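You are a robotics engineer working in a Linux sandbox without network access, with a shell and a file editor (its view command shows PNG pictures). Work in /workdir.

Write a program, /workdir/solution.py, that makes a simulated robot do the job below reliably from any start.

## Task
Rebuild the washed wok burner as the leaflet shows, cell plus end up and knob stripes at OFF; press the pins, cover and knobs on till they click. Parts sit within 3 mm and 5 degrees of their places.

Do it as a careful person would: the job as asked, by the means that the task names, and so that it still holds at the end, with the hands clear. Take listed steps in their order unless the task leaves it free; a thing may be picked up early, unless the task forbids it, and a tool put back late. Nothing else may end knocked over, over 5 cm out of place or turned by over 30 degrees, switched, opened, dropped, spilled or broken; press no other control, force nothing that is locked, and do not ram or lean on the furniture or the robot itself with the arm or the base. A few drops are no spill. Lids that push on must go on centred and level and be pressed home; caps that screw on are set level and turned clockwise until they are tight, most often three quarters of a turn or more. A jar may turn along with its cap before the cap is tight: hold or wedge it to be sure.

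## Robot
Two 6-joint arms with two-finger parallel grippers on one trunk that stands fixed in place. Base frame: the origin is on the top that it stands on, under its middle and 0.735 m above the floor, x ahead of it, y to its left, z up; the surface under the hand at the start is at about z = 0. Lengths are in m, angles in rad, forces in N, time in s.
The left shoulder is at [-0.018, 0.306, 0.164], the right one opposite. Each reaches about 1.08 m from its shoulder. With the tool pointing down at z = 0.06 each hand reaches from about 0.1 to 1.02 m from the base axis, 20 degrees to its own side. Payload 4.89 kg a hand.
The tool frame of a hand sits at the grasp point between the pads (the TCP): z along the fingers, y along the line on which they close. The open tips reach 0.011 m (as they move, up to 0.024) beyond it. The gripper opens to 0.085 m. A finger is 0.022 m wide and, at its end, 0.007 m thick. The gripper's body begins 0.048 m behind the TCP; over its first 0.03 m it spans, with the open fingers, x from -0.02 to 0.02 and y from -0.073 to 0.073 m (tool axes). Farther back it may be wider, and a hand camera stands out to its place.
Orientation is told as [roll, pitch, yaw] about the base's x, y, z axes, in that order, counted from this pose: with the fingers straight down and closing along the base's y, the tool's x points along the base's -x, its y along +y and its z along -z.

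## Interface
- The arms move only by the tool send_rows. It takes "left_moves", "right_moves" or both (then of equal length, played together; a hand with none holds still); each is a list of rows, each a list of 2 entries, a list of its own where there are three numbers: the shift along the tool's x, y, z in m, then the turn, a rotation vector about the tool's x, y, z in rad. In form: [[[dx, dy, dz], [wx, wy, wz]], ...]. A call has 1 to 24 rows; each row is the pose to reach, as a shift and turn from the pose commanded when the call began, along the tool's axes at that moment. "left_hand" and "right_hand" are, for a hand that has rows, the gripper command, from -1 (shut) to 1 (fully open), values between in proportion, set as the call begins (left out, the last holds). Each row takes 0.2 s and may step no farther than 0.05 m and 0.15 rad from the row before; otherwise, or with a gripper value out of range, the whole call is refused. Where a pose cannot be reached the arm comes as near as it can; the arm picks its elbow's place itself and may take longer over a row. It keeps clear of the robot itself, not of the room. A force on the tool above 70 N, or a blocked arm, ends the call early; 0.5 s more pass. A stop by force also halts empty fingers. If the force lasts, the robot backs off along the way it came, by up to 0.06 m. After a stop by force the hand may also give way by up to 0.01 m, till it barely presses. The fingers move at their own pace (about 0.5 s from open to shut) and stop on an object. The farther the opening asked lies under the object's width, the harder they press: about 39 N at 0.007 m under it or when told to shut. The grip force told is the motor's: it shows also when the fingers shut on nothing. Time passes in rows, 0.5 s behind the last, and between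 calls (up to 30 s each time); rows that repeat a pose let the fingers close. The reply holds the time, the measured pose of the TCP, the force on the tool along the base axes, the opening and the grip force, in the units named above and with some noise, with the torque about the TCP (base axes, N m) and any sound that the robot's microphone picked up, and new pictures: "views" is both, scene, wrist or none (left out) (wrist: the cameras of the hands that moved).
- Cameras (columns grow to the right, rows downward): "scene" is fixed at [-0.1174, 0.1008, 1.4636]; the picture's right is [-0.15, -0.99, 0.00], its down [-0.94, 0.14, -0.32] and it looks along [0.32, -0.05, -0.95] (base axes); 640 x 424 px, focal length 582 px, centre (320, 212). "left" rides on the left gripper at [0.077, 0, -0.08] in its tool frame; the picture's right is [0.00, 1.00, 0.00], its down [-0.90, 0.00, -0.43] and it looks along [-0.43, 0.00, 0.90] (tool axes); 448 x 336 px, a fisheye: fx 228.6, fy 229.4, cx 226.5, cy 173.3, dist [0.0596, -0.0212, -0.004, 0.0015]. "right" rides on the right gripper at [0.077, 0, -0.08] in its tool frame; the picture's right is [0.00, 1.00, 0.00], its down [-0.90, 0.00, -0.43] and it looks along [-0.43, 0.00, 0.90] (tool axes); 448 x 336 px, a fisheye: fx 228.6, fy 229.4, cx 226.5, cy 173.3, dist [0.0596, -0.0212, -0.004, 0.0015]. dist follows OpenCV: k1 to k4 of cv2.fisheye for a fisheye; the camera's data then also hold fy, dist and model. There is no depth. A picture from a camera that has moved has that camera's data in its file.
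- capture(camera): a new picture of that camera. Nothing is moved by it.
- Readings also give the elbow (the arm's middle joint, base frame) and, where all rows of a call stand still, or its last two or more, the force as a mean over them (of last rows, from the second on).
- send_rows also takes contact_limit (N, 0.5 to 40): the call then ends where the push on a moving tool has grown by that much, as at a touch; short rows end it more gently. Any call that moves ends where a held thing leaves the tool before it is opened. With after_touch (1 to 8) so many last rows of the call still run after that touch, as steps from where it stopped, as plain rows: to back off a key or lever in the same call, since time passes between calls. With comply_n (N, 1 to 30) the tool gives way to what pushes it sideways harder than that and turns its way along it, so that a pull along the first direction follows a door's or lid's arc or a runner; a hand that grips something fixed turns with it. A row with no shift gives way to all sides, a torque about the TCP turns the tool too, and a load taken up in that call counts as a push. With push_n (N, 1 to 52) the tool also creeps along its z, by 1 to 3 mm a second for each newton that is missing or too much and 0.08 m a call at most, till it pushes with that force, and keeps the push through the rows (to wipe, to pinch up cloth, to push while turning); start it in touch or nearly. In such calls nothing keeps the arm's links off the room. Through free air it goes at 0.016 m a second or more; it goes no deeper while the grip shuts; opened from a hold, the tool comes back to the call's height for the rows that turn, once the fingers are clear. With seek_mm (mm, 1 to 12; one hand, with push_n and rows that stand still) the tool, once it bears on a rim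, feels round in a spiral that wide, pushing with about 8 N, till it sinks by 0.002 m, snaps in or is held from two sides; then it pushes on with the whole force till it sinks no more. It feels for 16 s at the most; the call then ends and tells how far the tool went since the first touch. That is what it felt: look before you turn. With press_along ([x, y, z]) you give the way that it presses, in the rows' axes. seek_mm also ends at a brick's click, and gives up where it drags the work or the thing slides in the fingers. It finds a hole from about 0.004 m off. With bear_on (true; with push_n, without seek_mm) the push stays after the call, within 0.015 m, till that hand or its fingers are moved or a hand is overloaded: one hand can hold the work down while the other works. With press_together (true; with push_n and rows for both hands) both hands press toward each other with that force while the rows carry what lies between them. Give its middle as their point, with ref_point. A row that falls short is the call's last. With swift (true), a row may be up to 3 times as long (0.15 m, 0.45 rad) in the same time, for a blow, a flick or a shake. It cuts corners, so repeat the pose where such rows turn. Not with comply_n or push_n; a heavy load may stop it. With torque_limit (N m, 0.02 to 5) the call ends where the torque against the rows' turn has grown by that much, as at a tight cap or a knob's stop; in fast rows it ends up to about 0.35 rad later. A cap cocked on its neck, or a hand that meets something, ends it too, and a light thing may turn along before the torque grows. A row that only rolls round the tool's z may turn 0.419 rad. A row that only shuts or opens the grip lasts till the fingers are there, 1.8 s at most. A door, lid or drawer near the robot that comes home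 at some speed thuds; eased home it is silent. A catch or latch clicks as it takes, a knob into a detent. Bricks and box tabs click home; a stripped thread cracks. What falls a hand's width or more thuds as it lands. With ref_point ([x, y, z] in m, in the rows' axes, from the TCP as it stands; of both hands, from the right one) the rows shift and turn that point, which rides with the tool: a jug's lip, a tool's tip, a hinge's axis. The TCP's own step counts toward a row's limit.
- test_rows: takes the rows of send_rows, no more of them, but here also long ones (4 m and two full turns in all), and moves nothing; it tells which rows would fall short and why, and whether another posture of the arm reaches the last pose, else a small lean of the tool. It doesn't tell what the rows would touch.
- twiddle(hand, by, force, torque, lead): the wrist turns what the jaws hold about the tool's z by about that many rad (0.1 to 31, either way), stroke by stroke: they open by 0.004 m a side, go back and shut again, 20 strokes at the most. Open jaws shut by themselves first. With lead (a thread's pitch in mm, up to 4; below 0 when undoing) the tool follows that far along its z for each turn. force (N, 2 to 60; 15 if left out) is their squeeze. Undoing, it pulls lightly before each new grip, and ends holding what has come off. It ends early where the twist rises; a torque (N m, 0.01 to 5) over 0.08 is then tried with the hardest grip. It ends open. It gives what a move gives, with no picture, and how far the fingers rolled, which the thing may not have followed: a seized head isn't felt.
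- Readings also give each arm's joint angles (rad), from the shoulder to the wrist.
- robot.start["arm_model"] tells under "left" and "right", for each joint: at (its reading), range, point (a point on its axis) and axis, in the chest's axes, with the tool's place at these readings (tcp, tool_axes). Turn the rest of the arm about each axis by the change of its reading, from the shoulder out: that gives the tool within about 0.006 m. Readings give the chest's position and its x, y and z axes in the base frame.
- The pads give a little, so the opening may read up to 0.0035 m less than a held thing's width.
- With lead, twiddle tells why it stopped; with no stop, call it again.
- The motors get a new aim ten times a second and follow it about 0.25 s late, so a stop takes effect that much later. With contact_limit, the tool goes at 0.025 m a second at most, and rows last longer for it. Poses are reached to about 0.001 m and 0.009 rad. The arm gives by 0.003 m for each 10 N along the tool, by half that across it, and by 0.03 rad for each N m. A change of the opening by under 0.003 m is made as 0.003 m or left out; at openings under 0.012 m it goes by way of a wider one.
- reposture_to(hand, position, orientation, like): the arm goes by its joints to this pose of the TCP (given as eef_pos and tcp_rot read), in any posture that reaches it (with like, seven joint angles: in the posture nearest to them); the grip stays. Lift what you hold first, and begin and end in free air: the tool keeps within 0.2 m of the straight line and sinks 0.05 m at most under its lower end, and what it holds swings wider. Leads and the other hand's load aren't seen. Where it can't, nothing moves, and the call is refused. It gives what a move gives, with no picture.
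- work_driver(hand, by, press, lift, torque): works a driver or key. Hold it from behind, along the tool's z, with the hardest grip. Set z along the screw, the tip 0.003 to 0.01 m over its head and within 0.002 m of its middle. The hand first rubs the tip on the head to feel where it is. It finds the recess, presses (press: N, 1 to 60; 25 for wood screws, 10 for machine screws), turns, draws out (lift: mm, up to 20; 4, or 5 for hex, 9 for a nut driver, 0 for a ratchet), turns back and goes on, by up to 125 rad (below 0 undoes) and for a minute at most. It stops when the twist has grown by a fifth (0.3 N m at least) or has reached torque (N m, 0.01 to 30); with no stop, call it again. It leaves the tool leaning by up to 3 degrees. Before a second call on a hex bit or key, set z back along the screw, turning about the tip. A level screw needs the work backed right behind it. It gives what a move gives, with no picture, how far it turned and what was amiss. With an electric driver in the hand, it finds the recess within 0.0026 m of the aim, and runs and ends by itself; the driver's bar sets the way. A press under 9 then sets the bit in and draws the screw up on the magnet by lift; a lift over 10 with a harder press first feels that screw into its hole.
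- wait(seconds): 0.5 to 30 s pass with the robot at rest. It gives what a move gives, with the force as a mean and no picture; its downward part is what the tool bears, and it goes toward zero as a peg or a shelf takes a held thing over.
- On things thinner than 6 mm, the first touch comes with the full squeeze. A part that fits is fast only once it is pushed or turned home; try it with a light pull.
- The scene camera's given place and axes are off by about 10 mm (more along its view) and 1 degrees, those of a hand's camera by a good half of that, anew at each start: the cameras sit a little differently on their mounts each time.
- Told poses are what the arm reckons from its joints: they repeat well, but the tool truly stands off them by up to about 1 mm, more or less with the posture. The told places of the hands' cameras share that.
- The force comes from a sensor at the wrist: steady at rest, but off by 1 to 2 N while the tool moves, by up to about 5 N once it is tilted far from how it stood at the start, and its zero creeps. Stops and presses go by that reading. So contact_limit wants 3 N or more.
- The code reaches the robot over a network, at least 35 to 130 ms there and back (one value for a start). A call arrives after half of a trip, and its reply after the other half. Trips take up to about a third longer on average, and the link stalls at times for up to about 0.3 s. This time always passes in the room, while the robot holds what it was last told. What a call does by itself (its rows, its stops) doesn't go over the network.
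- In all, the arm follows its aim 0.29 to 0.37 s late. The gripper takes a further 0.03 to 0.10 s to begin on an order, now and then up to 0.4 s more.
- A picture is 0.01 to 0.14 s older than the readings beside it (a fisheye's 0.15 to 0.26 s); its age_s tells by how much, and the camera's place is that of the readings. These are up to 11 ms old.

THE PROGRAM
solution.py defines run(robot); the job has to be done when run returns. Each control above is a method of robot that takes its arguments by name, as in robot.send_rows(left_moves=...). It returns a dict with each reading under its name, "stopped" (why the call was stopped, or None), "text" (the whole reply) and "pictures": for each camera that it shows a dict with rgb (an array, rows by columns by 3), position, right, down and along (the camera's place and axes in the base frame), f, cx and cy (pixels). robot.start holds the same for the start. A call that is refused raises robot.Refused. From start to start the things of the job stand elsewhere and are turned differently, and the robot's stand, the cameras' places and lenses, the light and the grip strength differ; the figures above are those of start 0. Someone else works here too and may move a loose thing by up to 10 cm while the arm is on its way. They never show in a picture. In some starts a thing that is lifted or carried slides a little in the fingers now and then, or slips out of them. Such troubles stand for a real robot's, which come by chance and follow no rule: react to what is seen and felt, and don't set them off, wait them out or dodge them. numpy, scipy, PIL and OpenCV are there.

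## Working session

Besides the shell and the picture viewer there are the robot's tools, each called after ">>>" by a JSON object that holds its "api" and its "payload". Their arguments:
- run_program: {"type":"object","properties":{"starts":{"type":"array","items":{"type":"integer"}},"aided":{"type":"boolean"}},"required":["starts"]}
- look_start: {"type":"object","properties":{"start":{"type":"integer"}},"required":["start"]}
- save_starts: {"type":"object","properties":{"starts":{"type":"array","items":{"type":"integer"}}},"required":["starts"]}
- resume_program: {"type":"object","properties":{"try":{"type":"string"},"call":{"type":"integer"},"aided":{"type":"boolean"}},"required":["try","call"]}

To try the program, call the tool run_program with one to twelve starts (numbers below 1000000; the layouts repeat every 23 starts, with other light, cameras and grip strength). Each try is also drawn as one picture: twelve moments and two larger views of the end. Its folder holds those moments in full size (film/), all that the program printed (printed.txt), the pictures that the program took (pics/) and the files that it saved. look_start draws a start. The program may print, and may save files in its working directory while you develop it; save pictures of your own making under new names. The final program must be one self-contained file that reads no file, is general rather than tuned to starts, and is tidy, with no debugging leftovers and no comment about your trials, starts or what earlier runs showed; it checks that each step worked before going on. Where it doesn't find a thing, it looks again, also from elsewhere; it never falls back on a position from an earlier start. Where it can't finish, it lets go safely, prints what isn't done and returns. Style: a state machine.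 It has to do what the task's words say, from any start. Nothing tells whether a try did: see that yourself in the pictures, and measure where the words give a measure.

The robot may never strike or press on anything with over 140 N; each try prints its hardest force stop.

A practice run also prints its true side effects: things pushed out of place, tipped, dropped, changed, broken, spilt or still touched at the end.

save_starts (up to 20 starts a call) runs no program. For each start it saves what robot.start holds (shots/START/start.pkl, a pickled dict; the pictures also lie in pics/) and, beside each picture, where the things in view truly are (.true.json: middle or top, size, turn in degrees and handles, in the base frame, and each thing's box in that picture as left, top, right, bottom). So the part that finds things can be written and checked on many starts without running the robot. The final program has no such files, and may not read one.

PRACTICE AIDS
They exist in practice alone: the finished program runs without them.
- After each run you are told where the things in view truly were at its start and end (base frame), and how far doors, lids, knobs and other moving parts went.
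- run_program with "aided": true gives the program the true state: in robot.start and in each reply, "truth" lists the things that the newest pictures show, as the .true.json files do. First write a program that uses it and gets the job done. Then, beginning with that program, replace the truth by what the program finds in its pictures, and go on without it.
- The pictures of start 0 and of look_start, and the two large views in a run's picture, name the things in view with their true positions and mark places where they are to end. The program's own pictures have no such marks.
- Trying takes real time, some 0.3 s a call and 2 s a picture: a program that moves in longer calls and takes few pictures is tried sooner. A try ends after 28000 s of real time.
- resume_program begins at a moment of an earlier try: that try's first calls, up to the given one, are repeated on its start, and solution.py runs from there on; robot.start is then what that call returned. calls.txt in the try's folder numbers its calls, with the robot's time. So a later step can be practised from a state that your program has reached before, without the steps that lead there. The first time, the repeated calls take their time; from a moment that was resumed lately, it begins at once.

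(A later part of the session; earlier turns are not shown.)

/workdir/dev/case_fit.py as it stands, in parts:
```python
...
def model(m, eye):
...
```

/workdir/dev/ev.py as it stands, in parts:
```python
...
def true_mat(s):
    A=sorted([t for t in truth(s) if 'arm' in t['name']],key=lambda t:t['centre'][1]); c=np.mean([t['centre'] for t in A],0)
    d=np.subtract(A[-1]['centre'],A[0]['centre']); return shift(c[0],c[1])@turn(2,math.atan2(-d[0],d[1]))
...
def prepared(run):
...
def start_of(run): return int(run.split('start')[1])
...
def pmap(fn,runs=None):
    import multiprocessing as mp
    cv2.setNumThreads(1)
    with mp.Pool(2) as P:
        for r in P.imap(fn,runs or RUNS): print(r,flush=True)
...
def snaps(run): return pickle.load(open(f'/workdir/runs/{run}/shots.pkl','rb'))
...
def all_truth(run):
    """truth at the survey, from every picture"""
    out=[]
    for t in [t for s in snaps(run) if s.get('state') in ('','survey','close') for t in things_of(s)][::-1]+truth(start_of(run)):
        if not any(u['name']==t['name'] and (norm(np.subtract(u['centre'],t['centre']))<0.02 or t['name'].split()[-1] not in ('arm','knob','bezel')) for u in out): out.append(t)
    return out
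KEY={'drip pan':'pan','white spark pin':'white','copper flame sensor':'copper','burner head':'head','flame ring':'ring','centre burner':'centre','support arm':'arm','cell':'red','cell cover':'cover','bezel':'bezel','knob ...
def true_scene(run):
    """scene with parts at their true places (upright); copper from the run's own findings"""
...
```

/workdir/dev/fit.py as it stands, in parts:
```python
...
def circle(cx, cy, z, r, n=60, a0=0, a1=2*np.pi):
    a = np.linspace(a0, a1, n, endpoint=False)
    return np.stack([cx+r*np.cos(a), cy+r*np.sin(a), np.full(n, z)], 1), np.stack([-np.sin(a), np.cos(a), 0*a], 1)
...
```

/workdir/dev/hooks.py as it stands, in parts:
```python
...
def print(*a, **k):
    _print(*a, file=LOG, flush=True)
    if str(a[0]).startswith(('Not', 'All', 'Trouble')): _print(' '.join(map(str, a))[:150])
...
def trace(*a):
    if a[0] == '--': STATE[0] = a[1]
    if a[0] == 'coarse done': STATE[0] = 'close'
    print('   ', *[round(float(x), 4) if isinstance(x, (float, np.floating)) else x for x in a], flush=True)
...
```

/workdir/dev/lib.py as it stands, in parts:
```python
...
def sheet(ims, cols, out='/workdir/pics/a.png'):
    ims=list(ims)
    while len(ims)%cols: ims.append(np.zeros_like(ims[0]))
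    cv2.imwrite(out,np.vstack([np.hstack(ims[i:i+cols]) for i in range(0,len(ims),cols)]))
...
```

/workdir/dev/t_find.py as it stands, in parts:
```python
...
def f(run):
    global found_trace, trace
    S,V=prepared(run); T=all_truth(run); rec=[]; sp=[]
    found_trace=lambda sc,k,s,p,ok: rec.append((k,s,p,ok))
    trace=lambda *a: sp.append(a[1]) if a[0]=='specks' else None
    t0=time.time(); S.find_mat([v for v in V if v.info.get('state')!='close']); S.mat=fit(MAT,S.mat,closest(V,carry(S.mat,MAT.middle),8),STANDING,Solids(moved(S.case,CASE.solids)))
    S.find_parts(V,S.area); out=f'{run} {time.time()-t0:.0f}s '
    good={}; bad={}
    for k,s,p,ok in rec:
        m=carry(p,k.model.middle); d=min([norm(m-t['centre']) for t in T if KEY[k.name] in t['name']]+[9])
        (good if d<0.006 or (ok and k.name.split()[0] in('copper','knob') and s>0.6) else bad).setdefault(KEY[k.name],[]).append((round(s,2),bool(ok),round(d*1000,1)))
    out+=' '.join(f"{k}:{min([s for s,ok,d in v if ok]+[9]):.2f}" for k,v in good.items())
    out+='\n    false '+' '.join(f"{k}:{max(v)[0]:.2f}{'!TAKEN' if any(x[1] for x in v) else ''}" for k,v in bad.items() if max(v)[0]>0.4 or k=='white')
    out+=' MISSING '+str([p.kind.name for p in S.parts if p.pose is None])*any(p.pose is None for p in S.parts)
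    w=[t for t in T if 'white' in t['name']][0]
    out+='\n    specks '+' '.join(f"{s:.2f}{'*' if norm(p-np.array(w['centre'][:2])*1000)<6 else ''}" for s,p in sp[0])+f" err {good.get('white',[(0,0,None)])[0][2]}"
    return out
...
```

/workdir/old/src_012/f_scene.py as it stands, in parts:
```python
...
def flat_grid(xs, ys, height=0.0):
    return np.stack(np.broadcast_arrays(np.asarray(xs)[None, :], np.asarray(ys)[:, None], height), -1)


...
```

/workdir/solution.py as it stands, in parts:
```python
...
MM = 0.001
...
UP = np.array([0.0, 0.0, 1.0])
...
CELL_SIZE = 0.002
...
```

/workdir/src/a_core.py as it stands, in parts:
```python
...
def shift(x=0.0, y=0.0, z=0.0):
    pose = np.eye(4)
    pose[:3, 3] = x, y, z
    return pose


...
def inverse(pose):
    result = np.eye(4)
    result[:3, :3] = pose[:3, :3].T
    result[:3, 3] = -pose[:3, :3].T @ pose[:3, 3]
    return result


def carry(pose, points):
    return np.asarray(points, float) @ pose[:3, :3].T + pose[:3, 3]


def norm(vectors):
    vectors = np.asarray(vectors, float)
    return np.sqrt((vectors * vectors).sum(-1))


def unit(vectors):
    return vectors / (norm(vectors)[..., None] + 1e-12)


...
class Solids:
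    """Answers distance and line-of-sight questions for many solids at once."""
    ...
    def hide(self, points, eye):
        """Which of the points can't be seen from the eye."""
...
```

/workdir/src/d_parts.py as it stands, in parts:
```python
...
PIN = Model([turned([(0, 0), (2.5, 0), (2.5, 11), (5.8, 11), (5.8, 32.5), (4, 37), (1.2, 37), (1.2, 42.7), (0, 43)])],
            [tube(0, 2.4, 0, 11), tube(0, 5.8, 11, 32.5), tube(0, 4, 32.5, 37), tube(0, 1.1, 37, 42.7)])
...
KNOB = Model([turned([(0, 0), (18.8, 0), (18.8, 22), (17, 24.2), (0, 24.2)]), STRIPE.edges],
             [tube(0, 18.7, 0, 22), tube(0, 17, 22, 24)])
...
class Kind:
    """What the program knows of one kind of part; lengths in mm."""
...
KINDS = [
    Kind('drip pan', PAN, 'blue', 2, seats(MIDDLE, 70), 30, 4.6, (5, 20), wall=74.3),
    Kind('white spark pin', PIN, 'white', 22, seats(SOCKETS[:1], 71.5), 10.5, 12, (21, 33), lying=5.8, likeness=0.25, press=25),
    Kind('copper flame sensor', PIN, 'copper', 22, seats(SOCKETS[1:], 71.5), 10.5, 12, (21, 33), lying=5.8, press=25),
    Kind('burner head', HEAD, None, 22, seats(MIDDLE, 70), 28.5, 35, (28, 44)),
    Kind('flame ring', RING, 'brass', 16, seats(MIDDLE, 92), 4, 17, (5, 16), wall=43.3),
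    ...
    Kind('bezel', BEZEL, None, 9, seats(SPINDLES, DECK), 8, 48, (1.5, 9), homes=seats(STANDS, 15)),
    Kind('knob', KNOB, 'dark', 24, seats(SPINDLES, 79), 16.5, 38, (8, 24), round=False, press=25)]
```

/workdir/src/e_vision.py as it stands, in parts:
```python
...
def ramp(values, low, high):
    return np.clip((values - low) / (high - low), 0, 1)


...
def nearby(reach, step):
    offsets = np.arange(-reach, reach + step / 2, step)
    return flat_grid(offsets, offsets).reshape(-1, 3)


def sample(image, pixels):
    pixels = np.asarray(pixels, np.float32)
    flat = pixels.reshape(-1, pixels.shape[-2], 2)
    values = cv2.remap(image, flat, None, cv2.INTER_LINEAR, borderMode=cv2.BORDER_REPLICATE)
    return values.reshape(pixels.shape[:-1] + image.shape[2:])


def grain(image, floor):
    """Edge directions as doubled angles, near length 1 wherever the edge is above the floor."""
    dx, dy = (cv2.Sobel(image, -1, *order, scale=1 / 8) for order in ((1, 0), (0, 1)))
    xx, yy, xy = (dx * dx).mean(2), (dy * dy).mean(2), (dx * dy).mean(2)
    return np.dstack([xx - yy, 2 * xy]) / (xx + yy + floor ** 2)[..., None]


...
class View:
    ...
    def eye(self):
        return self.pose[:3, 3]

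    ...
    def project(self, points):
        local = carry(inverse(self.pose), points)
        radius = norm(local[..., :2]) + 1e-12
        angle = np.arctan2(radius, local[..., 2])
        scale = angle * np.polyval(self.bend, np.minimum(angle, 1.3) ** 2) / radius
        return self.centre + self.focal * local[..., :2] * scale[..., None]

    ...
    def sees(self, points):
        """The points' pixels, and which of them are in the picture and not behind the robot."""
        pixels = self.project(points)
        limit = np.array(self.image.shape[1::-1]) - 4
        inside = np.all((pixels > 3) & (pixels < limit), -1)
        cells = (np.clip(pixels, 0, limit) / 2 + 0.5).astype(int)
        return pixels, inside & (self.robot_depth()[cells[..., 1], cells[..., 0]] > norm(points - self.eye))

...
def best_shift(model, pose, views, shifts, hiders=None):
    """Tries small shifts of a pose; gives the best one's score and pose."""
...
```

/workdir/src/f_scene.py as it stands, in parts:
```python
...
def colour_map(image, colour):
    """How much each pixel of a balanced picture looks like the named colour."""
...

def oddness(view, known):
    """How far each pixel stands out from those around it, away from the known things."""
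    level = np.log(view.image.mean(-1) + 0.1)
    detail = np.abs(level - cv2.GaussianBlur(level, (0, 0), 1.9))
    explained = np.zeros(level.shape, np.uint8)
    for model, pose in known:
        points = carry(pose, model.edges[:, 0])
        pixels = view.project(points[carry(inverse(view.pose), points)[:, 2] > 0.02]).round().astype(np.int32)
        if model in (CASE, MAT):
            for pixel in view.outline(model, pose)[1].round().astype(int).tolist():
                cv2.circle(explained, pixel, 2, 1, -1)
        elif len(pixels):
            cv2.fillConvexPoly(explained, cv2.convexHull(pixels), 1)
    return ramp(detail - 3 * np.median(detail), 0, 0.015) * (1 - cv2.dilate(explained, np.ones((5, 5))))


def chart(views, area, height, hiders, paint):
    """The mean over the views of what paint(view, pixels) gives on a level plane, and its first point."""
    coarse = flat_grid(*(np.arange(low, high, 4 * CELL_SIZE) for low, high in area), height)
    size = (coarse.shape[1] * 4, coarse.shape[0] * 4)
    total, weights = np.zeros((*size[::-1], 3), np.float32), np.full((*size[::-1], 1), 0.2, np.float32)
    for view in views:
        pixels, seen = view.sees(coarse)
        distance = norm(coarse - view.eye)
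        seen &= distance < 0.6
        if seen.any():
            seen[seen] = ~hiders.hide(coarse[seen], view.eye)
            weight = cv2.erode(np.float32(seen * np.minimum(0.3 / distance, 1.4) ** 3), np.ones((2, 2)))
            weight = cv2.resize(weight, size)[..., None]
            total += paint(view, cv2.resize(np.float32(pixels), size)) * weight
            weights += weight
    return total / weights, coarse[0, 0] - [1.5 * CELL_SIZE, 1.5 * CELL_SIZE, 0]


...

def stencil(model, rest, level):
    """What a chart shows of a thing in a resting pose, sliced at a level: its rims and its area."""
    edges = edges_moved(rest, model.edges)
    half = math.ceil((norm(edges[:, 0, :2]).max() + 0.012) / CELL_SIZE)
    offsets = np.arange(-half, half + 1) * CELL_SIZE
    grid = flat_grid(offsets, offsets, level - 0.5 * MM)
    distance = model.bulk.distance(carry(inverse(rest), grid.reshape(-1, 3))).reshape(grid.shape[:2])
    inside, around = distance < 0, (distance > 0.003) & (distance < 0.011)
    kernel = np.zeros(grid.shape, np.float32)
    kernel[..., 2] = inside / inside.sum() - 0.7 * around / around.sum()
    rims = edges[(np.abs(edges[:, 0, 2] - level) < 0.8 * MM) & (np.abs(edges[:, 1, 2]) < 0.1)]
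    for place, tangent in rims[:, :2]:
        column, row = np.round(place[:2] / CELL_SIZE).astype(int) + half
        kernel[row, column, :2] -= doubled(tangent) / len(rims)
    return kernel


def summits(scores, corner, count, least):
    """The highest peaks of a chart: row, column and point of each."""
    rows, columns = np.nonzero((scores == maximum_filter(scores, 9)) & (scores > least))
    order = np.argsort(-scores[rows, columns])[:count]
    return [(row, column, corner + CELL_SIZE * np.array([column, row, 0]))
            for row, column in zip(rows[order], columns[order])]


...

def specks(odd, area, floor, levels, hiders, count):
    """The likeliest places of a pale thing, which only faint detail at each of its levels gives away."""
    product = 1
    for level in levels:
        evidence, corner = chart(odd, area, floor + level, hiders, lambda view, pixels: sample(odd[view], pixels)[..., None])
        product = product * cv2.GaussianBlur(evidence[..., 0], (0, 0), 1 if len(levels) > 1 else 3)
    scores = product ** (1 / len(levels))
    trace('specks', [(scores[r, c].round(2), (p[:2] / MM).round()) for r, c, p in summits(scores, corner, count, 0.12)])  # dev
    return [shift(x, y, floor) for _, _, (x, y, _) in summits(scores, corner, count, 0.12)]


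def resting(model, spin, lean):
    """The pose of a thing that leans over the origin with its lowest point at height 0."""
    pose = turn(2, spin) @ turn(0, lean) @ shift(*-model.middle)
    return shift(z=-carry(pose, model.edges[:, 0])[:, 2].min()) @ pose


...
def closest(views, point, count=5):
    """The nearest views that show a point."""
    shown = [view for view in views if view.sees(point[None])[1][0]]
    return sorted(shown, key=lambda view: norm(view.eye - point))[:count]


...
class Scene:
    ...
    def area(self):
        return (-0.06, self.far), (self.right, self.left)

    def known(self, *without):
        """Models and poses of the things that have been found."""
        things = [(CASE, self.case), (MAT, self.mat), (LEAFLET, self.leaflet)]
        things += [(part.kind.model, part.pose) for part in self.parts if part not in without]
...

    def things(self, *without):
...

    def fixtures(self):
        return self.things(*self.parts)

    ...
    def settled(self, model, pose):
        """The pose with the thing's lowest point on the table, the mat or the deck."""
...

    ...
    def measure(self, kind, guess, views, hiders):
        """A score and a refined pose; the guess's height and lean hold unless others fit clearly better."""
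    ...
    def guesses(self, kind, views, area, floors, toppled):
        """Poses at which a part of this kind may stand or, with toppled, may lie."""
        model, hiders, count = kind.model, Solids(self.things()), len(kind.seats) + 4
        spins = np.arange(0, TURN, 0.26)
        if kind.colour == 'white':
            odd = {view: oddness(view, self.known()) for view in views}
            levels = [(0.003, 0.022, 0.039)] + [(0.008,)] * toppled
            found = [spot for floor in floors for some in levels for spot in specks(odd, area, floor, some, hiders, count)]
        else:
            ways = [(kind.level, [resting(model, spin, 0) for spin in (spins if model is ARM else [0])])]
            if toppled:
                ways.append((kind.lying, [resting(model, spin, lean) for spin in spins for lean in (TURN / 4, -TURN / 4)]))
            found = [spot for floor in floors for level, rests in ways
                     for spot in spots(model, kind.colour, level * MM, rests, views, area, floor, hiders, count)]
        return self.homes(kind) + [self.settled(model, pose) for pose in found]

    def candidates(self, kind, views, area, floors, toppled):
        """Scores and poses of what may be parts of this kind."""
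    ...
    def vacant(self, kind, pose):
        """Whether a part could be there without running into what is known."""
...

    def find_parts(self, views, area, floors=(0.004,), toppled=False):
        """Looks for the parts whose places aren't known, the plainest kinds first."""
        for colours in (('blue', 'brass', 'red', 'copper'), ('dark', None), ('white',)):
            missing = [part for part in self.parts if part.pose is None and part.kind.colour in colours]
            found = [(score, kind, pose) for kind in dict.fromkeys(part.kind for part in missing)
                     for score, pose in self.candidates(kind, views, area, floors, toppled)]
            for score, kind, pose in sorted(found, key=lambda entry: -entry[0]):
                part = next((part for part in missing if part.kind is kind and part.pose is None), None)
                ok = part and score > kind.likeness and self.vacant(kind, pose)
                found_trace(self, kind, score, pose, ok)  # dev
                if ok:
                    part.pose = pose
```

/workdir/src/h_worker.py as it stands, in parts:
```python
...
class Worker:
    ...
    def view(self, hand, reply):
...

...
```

View /workdir/pics/a.png

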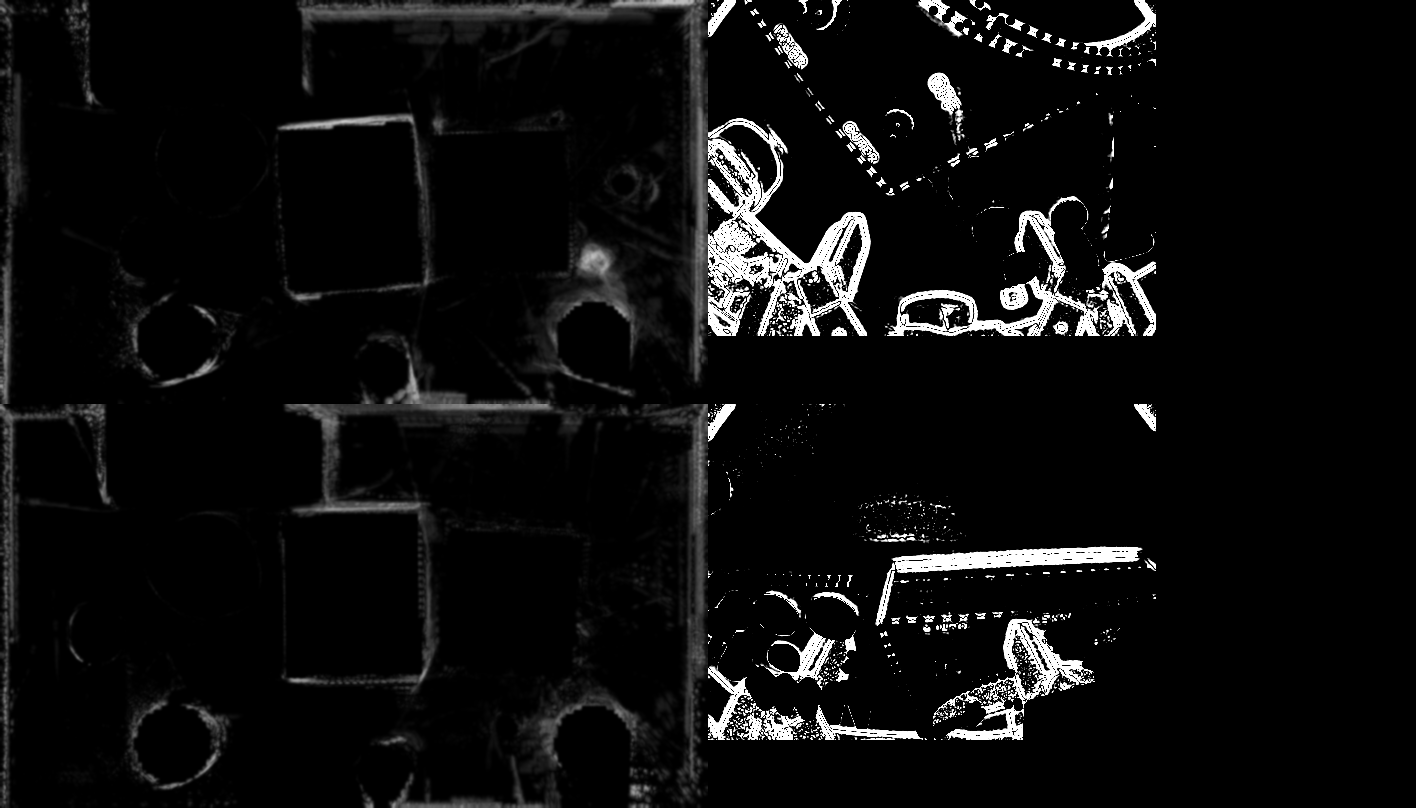

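```bash
cd /workdir; export OMP_NUM_THREADS=1 OPENBLAS_NUM_THREADS=1
python3 - <<'E'
s=open('src/f_scene.py').read()
a=s.index('def oddness('); b=s.index('def chart(')
s=s[:a]+'''def oddness(view, solids, floor):
    """How far each pixel stands out from those around it, and whether it is clear of the solids."""
    level = np.log(view.image.mean(-1) + 0.1)
    detail = np.abs(level - cv2.GaussianBlur(level, (0, 0), 1.9))
    covered = np.zeros(level.shape, np.uint8)
    block = np.array(list(itertools.product(*[np.linspace(-1, 1, 11)] * 2, (-1, 1))))
    drum = np.column_stack([unit(block[:, :2]), block[:, 2]])
    for place, half, middle in solids:
        points = carry(place, block * half if middle < 0 else drum * (half + [middle, middle, 0]))
        ahead = unit(carry(inverse(view.pose), points))[:, 2] > 0.3
        if ahead.any():
            hull = cv2.convexHull(view.project(points[ahead]).round().astype(np.int32))
            cv2.drawContours(covered, [hull], 0, 1, -1 if points[:, 2].max() > floor + 0.009 else 2)
    clear = 1 - cv2.dilate(covered, np.ones((7, 7)))
    return np.float32(np.dstack([ramp(detail - 3 * np.median(detail), 0, 0.015) * clear, clear, clear]))


'''+s[b:]
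a=s.index('def specks('); b=s.index('def resting(')
s=s[:a]+'''def specks(views, solids, area, floor, levels, reach, count):
    """The likeliest places of a pale thing, which only faint detail at each of its levels gives away."""
    odd = {view: oddness(view, solids[1:], floor) for view in views}
    scores = 1
    for level in levels:
        evidence, corner = chart(views, area, floor + level, Solids(solids), lambda view, pixels: sample(odd[view], pixels))
        scores *= cv2.GaussianBlur(evidence[..., 0] / (evidence[..., 1] + 0.1), (0, 0), reach / 8) ** (1 / len(levels))
    scores -= cv2.dilate(scores, cv2.circle(np.zeros((2 * reach + 1,) * 2, np.uint8), (reach, reach), reach, 1))
    trace('specks', [(scores[r, c].round(2), (p[:2] / MM).round()) for r, c, p in summits(scores, corner, count, 0.05)])  # dev
    return [shift(x, y, floor) for _, _, (x, y, _) in summits(scores, corner, count, 0.05)]


'''+s[b:]
s=s.replace('''            odd = {view: oddness(view, self.known()) for view in views}
            levels = [(0.003, 0.022, 0.039)] + [(0.008,)] * toppled
            found = [spot for floor in floors for some in levels for spot in specks(odd, area, floor, some, hiders, count)]
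''','''            ways = [((0.003, 0.022, 0.039), 7)] + [((0.009,), 16)] * toppled
            found = [spot for floor in floors for levels, reach in ways
                     for spot in specks(views, self.things(), area, floor, levels, reach, 3)]
''')
s=s.replace("floors=(0.004,), toppled=False","floors=(0, 0.008), toppled=False")
s=s.replace("""        for colours in (('blue', 'brass', 'red', 'copper'), ('dark', None), ('white',)):
            missing = [part for part in self.parts if part.pose is None and part.kind.colour in colours]
""","""        for colours in (('blue', 'brass', 'red', 'copper'), ('dark', None), ('white',)):
            missing = [part for part in self.parts if part.pose is None and part.kind.colour in colours]
""")
open('src/f_scene.py','w').write(s)
s=open('src/d_parts.py').read()
s=s.replace("Kind('knob', KNOB, 'dark', 24,","Kind('knob', KNOB, 'dark', 22,")
open('src/d_parts.py','w').write(s)
s=open('dev/t_find.py').read()
s=s.replace("for s,p in sp[0])","for s,p in sp[0]+sp[1])")
open('dev/t_find.py','w').write(s)
E
python3 dev/t_find.py
```

```text
012_start0 112s ring:0.87 pan:0.74 centre:0.71 red:0.66 copper:0.60 cover:0.90 knob:0.78 bezel:0.70 arm:0.64 head:0.70 white:0.60
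    false bezel:0.44 white:0.26 MISSING 
    specks 0.27 0.27 0.25* 0.36 0.35 0.29 err 1.0
012_start1 110s ring:0.91 centre:0.84 pan:0.81 copper:0.75 red:0.73 knob:0.67 cover:0.88 bezel:0.82 arm:0.79 head:0.70
    false bezel:0.42 white:0.30!TAKEN MISSING 
    specks 0.38 0.37 0.32 0.48 0.36 0.31 err None
012_start10 97s ring:0.91 centre:0.86 pan:0.79 red:0.72 copper:0.70 cover:0.92 knob:0.88 bezel:0.83 arm:0.75 head:0.72
    false bezel:0.47 cover:0.46 arm:0.44 white:0.23 MISSING ['white spark pin']
    specks 0.31 0.26 0.24 0.38 0.37 0.29 err None
012_start11 109s ring:0.93 pan:0.81 centre:0.76 copper:0.72 red:0.67 cover:0.93 bezel:0.85 arm:0.75 knob:0.77 head:0.72
    false cover:0.59 bezel:0.46 arm:0.43 white:0.24 MISSING ['white spark pin']
    specks 0.30 0.28 0.25 0.30 0.27 0.26 err None
012_start12 129s ring:0.86 pan:0.78 centre:0.72 red:0.62 copper:0.60 cover:0.91 knob:0.78 arm:0.59 bezel:0.70 head:0.70 white:0.61
    false cover:0.45 bezel:0.44 white:0.29 MISSING 
    specks 0.41 0.35 0.29 0.39 0.29* 0.28 err 0.7
012_start13 107s ring:0.92 pan:0.83 centre:0.83 copper:0.71 red:0.69 knob:0.85 bezel:0.81 cover:0.81 arm:0.67 head:0.71 white:0.63
    false arm:0.48 white:0.31 MISSING 
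    specks 0.28* 0.22 0.19 0.23 0.22 0.20 err 0.9
012_start3 116s ring:0.82 centre:0.80 pan:0.78 copper:0.72 red:0.65 cover:0.91 knob:0.73 bezel:0.74 arm:0.62 head:0.73
    false cover:0.43 bezel:0.43 white:0.33 MISSING ['white spark pin']
    specks 0.42 0.34 0.27 0.41 0.33 0.32 err None
012_start4 91s ring:0.90 pan:0.80 centre:0.70 copper:0.66 red:0.63 knob:0.80 bezel:0.79 arm:0.73 head:0.71
    false head:0.45 cover:0.45 white:0.39 MISSING ['white spark pin', 'cell cover']
    specks 0.36 0.32 0.32 0.34 0.33 0.29 err None
012_start6 86s ring:0.94 centre:0.80 pan:0.77 red:0.70 copper:0.64 cover:0.90 bezel:0.78 knob:0.75 arm:0.63 head:0.70 white:0.58
    false cover:0.47 white:0.22 MISSING 
    specks 0.35* 0.26 0.24 0.31 0.25 0.24 err 0.9
012_start7 77s ring:0.90 pan:0.75 centre:0.72 copper:0.59 red:9.00 bezel:0.78 knob:0.77 head:0.72 arm:0.63
    false cover:0.54 white:0.33!TAKEN MISSING ['cell', 'cell cover']
    specks 0.30 0.27 0.27 0.39 0.29 0.29 err None
Still running in the background as job /tmp/bash_jobs.1000/1bb9eccc71d8 (pid 4901).
```

```bash
cd /workdir; tail -8 /tmp/bash_jobs.1000/1bb9eccc71d8/stdout; cat /tmp/bash_jobs.1000/1bb9eccc71d8/rc; ps aux | grep python | head -5
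```

```text
    false cover:0.54 white:0.33!TAKEN MISSING ['cell', 'cell cover']
    specks 0.30 0.27 0.27 0.39 0.29 0.29 err None
012_start8 82s ring:0.88 centre:0.82 pan:0.72 red:0.67 copper:0.59 knob:0.86 cover:0.83 bezel:0.79 arm:0.74 head:0.69 white:0.53
    false bezel:0.44 cover:0.43 white:0.39 MISSING 
    specks 0.54 0.41 0.27 0.52 0.39 0.34 err 1.3
012_start9 107s ring:0.92 pan:0.85 centre:0.74 red:0.65 copper:0.64 cover:0.88 knob:0.84 bezel:0.70 arm:0.66 head:0.70
    false white:0.26 MISSING ['white spark pin']
    specks 0.30 0.23 0.23 0.36 0.32 0.29 err None
0
agent     5041  0.0  0.0   4320  2680 ?        S    01:49   0:00 grep python
```

```bash
cd /workdir; export OMP_NUM_THREADS=1 OPENBLAS_NUM_THREADS=1
cat >> dev/ev.py <<'E'
def found_scene(run):
    """scene with the mat and parts as the run itself had them after the survey (white pin left out)"""
    S,V=prepared(run); s=[s for s in snaps(run) if s['state'] not in ('','survey','close')]
    if not s: return true_scene(run)
    S.mat=s[0]['mat'] if s[0]['mat'] is not None else true_mat(start_of(run))
    for p,(pose,_) in zip(S.parts,s[0]['parts']): p.pose=pose
    S.parts[1].pose=None
    return S,V
E
cat > dev/t_x.py <<'E'
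exec(open('/workdir/dev/ev.py').read())
ims=[]
for run in ('012_start9','012_start7','012_start1','012_start11'):
    S,V=found_scene(run); w=[t for t in all_truth(run) if 'white' in t['name']][0]; floor=0.008*(w['centre'][2]>0.026)
    so=S.things(); odd={v:oddness(v,so[1:],floor) for v in V}; H=Solids(so); P=1; L=[]
    for l in (0.003,0.022,0.039):
        e,c=chart(V,S.area,floor+l,H,lambda v,px:sample(odd[v],px)); x=cv2.GaussianBlur(e[...,0]/(e[...,1]+.1),(0,0),.9); P=P*x; L.append(x); L.append(e[...,1])
    im=cv2.cvtColor(np.uint8(255*np.clip(P**(1/3)*1.5,0,1)),cv2.COLOR_GRAY2BGR)
    col,row=((w['centre']-c)[:2]/CELL_SIZE).round().astype(int); cv2.circle(im,(int(col),int(row)),14,(0,0,255),1)
    print(run,[round(float(x[row,col]),2) for x in L])
    ims.append(np.ascontiguousarray(im.transpose(1,0,2)[::-1,::-1]))
W=max(i.shape[1] for i in ims); Hh=max(i.shape[0] for i in ims)
sheet([cv2.copyMakeBorder(i,0,Hh-i.shape[0],0,W-i.shape[1],0) for i in ims],2)
E
python3 dev/t_x.py
```

```text
012_start9 [0.52, 0.59, 0.19, 0.97, 0.66, 0.98]
012_start7 [0.63, 0.83, 0.35, 0.78, 0.45, 0.17]
012_start1 [0.19, 0.14, 0.19, 0.87, 0.68, 0.87]
012_start11 [0.57, 0.87, 0.33, 0.76, 0.66, 0.7]
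```

View /workdir/pics/a.png

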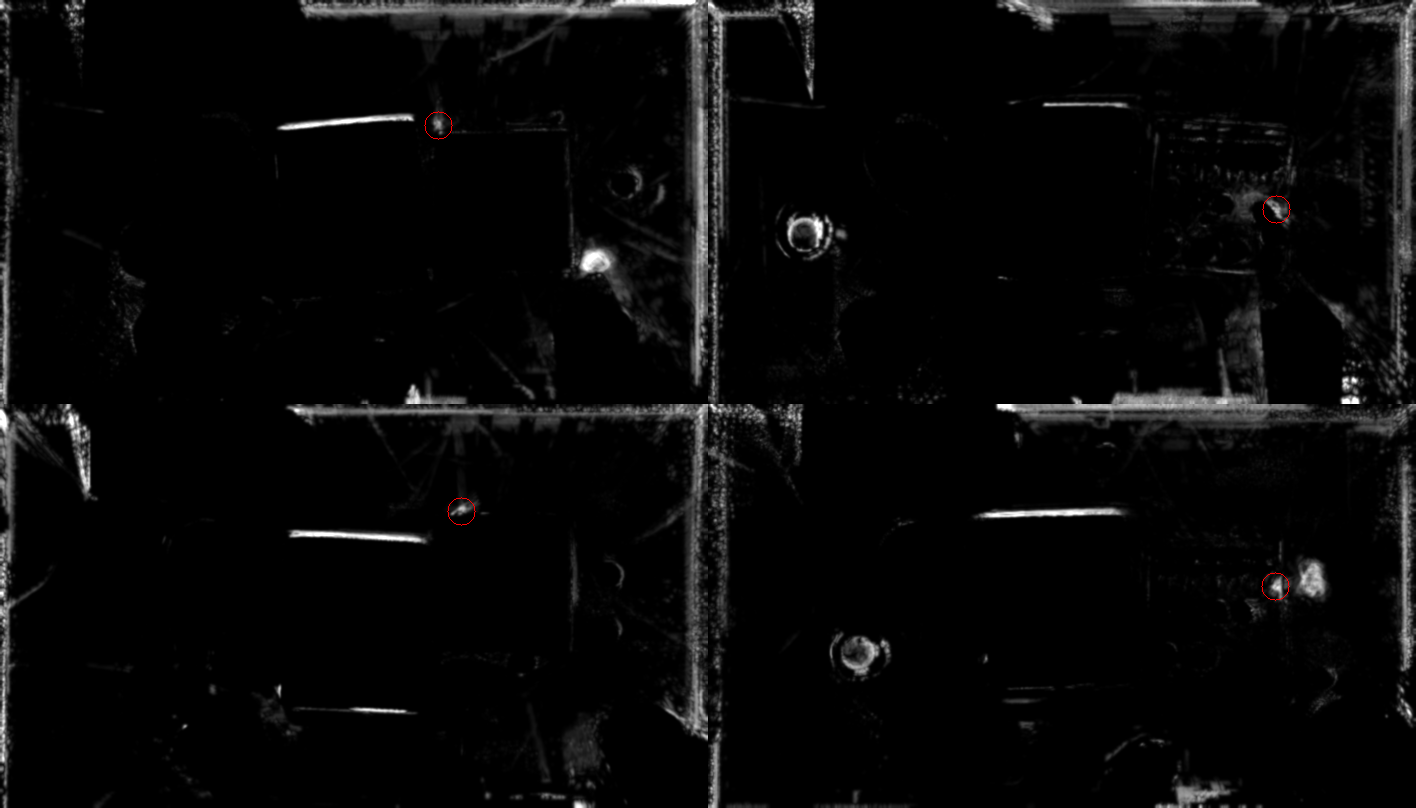

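```bash
cd /workdir; export OMP_NUM_THREADS=1 OPENBLAS_NUM_THREADS=1
python3 - <<'E'
s=open('src/f_scene.py').read()
s=s.replace('''    clear = 1 - cv2.dilate(covered, np.ones((7, 7)))
    return np.float32(np.dstack([ramp(detail - 3 * np.median(detail), 0, 0.015) * clear, clear, clear]))
''','''    return np.float32(np.dstack([ramp(detail - 3 * np.median(detail), 0, 0.015), 1 - cv2.dilate(covered, np.ones((7, 7)))]))
''')
a=s.index('def chart('); b=s.index('def stencil(')
s=s[:a]+'''def chart(views, area, height, hiders, paint, doubt=0.15):
    """The mean over the views of what they show on a level plane, and the plane's first point.

    paint(view, pixels) gives three channels and how far they can be trusted.
    """
    coarse = flat_grid(*(np.arange(low, high, 4 * CELL_SIZE) for low, high in area), height)
    size = (coarse.shape[1] * 4, coarse.shape[0] * 4)
    total, weights = np.zeros((*size[::-1], 3), np.float32), np.full(size[::-1], doubt, np.float32)
    for view in views:
        distance = norm(coarse - view.eye)
        seen = distance < 0.6
        pixels, shown = view.sees(coarse)
        seen &= shown
        if seen.any():
            seen[seen] = ~hiders.hide(coarse[seen], view.eye)
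            weight = cv2.erode(np.float32(seen * np.minimum(0.3 / distance, 1.4) ** 3), np.ones((2, 2)))
            channels, trust = paint(view, cv2.resize(np.float32(pixels), size))
            weight = cv2.resize(weight, size) * trust
            total += channels * weight[..., None]
            weights += weight
    return total / weights[..., None], coarse[0, 0] - [1.5 * CELL_SIZE, 1.5 * CELL_SIZE, 0]


def looks(colour):
    """Paints edge directions and a colour."""
    def paint(view, pixels):
        flat = sample(view.image, pixels)
        return np.dstack([grain(flat, 0.025), colour_map(flat, colour) if colour else 0 * flat[..., 0]]), 1
    return paint


'''+s[b:]
s=s.replace('''        seen = distance < 0.6
        pixels, shown = view.sees(coarse)
        seen &= shown
''','''        pixels, seen = view.sees(coarse)
        seen &= distance < 0.6
''')
a=s.index('def specks('); b=s.index('def resting(')
s=s[:a]+'''def specks(views, solids, area, floor, levels, reach, count):
    """The likeliest places of a pale thing, which only faint detail at each of its levels gives away."""
    odd = {view: oddness(view, solids[1:], floor) for view in views}

    def paint(view, pixels):
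        values = sample(odd[view], pixels)
        return values[..., :1], values[..., 1]

    scores = 1
    for level in levels:
        evidence, corner = chart(views, area, floor + level, Solids(solids), paint, 1.2)
        scores *= cv2.GaussianBlur(evidence[..., 0] + 0.01, (0, 0), reach / 7) ** (1 / len(levels))
    scores -= cv2.dilate(scores, cv2.circle(np.zeros((2 * reach + 1,) * 2, np.uint8), (reach, reach), reach, 1))
    trace('specks', [(scores[r, c].round(2), (p[:2] / MM).round()) for r, c, p in summits(scores, corner, count, 0.05)])  # dev
    return [shift(x, y, floor) for _, _, (x, y, _) in summits(scores, corner, count, 0.05)]


'''+s[b:]
s=s.replace("ways = [((0.003, 0.022, 0.039), 7)]","ways = [((0.003, 0.022, 0.039), 8)]").replace("floor, levels, reach, 3)]","floor, levels, reach, count)]")
s=s.replace("return (-0.06, self.far), (self.right, self.left)","return (-0.05, self.far - 0.02), (self.right + 0.02, self.left - 0.02)")
open('src/f_scene.py','w').write(s)
E
cat > dev/t_x.py <<'E'
exec(open('/workdir/dev/ev.py').read())
def f(run):
    global trace
    S,V=found_scene(run); w=[t for t in all_truth(run) if 'white' in t['name']][0]; sp=[]
    for p in S.parts:
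        if p.pose is None and p.kind.colour!='white':
            T=[t for t in all_truth(run) if KEY[p.kind.name] in t['name']]
            if T: p.pose=shift(*T[0]['centre'])@shift(*-p.kind.model.middle)
    trace=lambda *a: sp.append(a[1]) if a[0]=='specks' else None
    t0=time.time(); c=S.candidates(KINDS[1],V,S.area,(0,0.008),False)
    star=lambda p:'*' if norm(p[:2]-np.array(w['centre'][:2])*1000)<7 else ''
    return f'{run} {time.time()-t0:.0f}s '+' | '.join(' '.join(f"{s:.2f}{star(p)}" for s,p in x) for x in sp)+'  => '+' '.join(f"{s:.2f}{star(p[:3,3]*1000)}" for s,p in sorted(c,key=lambda e:-e[0])[:4])
pmap(f)
E
python3 dev/t_x.py
```

```text
012_start0 16s 0.24* 0.10 0.09 0.09 0.09 | 0.15* 0.14 0.13 0.10 0.10  => 0.60* 0.59* 0.26 0.25
012_start1 17s 0.26* 0.10 0.09 0.09 0.08 | 0.14 0.12 0.12 0.11 0.10  => 0.64* 0.50 0.30 0.25
012_start10 14s 0.12 0.10 0.09 0.08 0.08 | 0.14 0.12 0.12 0.11 0.10  => 0.27 0.25 0.21 0.18
012_start11 16s 0.09 0.08 0.08 0.07 0.07 | 0.18* 0.11 0.10 0.09 0.09  => 0.59* 0.28 0.26 0.26
012_start12 16s 0.18 0.15 0.09 0.08 0.06 | 0.28 0.27* 0.21 0.13 0.12  => 0.61* 0.38* 0.26 0.26
012_start13 16s 0.25* 0.11 0.08 0.07 0.07 | 0.18 0.16 0.15 0.13 0.11  => 0.63* 0.27 0.21 0.18
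012_start3 16s 0.14 0.12 0.11 0.11 0.10 | 0.24 0.19 0.13 0.13 0.12  => 0.40 0.30 0.29 0.26
012_start4 14s 0.27* 0.13 0.12 0.08 0.07 | 0.16* 0.13 0.13 0.11 0.11  => 0.58* 0.58* 0.29 0.23
012_start6 13s 0.32* 0.09 0.08 0.07 0.07 | 0.14 0.12 0.12 0.11 0.10  => 0.57* 0.26 0.23 0.22
012_start7 15s 0.14 0.12 0.11 0.09 0.08 | 0.13 0.12 0.12 0.11* 0.11  => 0.53 0.53 0.52* 0.28
012_start8 13s 0.29* 0.15 0.13 0.11 0.09 | 0.22 0.13 0.13 0.10 0.10  => 0.53* 0.53* 0.27 0.24
012_start9 16s 0.24* 0.12 0.12 0.09 0.06 | 0.16 0.12 0.10 0.10 0.10  => 0.57* 0.28 0.25 0.24
```

```bash
cd /workdir; export OMP_NUM_THREADS=1 OPENBLAS_NUM_THREADS=1
cat > dev/t_x.py <<'E'
exec(open('/workdir/dev/ev.py').read())
def scan(S,model,rests,views,area,count):
    hiders=Solids(S.things()); fix=Solids(S.fixtures())
    P=flat_grid(*(np.arange(lo+0.012,hi,0.024) for lo,hi in area)).reshape(-1,3)
    for h in (0.008,0.0705):
        P[fix.distance(P+0.003*UP)<0,2]=h
    M=P+0.02*UP
    ok=hiders.distance(M)>-0.008; P,M=P[ok],M[ok]
    D=np.array([np.where(v.sees(M)[1]&~hiders.hide(M+0.015*UP,v.eye),norm(M-v.eye),9) for v in views]).T
    out=[]; sh=nearby(0.012,0.0015)
    for p,d in zip(P,D):
        near=[views[i] for i in np.argsort(d)[:4] if d[i]<0.38]
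        if len(near)>1:
            out.append(max((best_shift(model,shift(*p)@r,near,sh) for r in rests),key=lambda e:e[0]))
    return sorted(out,key=lambda e:-e[0])[:count]
def f(run):
    S,V=found_scene(run); w=[t for t in all_truth(run) if 'white' in t['name']][0]; sp=[]
    for p in S.parts:
        if p.pose is None and p.kind.colour!='white':
            T=[t for t in all_truth(run) if KEY[p.kind.name] in t['name']]
            if T: p.pose=shift(*T[0]['centre'])@shift(*-p.kind.model.middle)
    star=lambda p:'*' if norm(p[:2,3]-np.array(w['centre'][:2]))<.007 else ''
    o=run
    for fl in (0.018,0.008):
        for v in V: v.grain=grain(v.image,fl)
        t0=time.time(); c=scan(S,PIN,[np.eye(4)],V,S.area,6); t1=time.time()-t0; H=Solids(S.things())
        m=[S.measure(KINDS[1],S.settled(PIN,p),closest(V,carry(p,PIN.middle)),H) for s,p in c]
        o+=f'\n   {t1:.0f}s '+' '.join(f"{s:.2f}{star(p)}" for s,p in c)+'  => '+' '.join(f"{s:.2f}{star(p)}{'' if S.vacant(KINDS[1],p) else 'x'}" for s,p in m)
    return o
pmap(f)
E
python3 dev/t_x.py
```

```text
012_start0
   8s 0.43 0.33 0.30* 0.27 0.26 0.25  => 0.32x 0.32x 0.59* 0.19 0.24 0.17
   8s 0.43 0.35 0.32* 0.32 0.27 0.27  => 0.32x 0.32x 0.59* 0.20 0.26 0.26
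012_start1
   9s 0.57 0.45 0.37* 0.25 0.23 0.22  => 0.45x 0.45x 0.64* 0.02 0.28 0.24
   8s 0.58 0.47 0.39* 0.27 0.26 0.25  => 0.45x 0.45x 0.64* 0.09 0.27 0.24
012_start10
   7s 0.50 0.31* 0.24 0.23 0.22 0.22  => 0.40x 0.59*x 0.40x 0.23 0.44x 0.23
   7s 0.51 0.33* 0.27 0.26 0.26 0.25  => 0.41x 0.59*x 0.20 0.30 0.35 0.25
012_start11
   8s 0.53 0.35* 0.27 0.27 0.25 0.25  => 0.43x 0.59* 0.37 0.29 0.37 0.24
   8s 0.54 0.36* 0.31 0.30 0.29 0.29  => 0.43x 0.59* 0.37 0.32 0.35 0.28
012_start12
   8s 0.48 0.44 0.35* 0.25 0.24 0.22  => 0.35x 0.35x 0.59* 0.30 0.23 0.29x
   8s 0.50 0.45 0.38* 0.29 0.29 0.27  => 0.36x 0.36x 0.60* 0.00x 0.32 0.18
012_start13
   8s 0.54 0.28 0.27 0.26* 0.26 0.25  => 0.40x 0.28 0.33 0.57* 0.29 0.47
   8s 0.55 0.32 0.30 0.28 0.28 0.27  => 0.41x 0.29 0.36 0.32 0.24 0.24
012_start3
   9s 0.48 0.37* 0.36* 0.25 0.25 0.25  => 0.42x 0.63* 0.63* 0.39 0.26 0.31
   8s 0.50 0.39* 0.37* 0.31 0.31 0.30  => 0.43x 0.63* 0.63* 0.40 0.29 0.31
012_start4
   8s 0.45 0.42 0.35* 0.34* 0.26 0.26  => 0.34x 0.34x 0.59* 0.59* 0.37x 0.29
   7s 0.46 0.43 0.38* 0.38* 0.30 0.28  => 0.34x 0.34x 0.58* 0.58* 0.29 0.38x
012_start6
   7s 0.52 0.38 0.36 0.27* 0.26 0.25  => 0.35x 0.32 0.21 0.59* 0.16 0.26
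   7s 0.53 0.39 0.37 0.34 0.32 0.31  => 0.35x 0.34 0.22 0.30 0.25 0.31
012_start7
   8s 0.42 0.33 0.28* 0.25 0.24 0.24  => 0.31x 0.31x 0.52* 0.18x 0.42 0.46
   7s 0.44 0.36 0.31 0.30* 0.28 0.28  => 0.31x 0.31x 0.19x 0.52* 0.50x 0.33
012_start8
   7s 0.39 0.29* 0.29 0.27 0.26 0.26  => 0.38x 0.53* 0.16 0.34x 0.21 0.19
   7s 0.41 0.32* 0.32 0.29 0.29 0.29  => 0.40x 0.55* 0.16 0.35 0.21 0.22
012_start9
   9s 0.47 0.40 0.29 0.28 0.28* 0.28  => 0.36x 0.36x 0.25 0.29 0.56* 0.26
   8s 0.49 0.42 0.32 0.31 0.30 0.30  => 0.35x 0.35x 0.21 0.31 0.33 0.25
```

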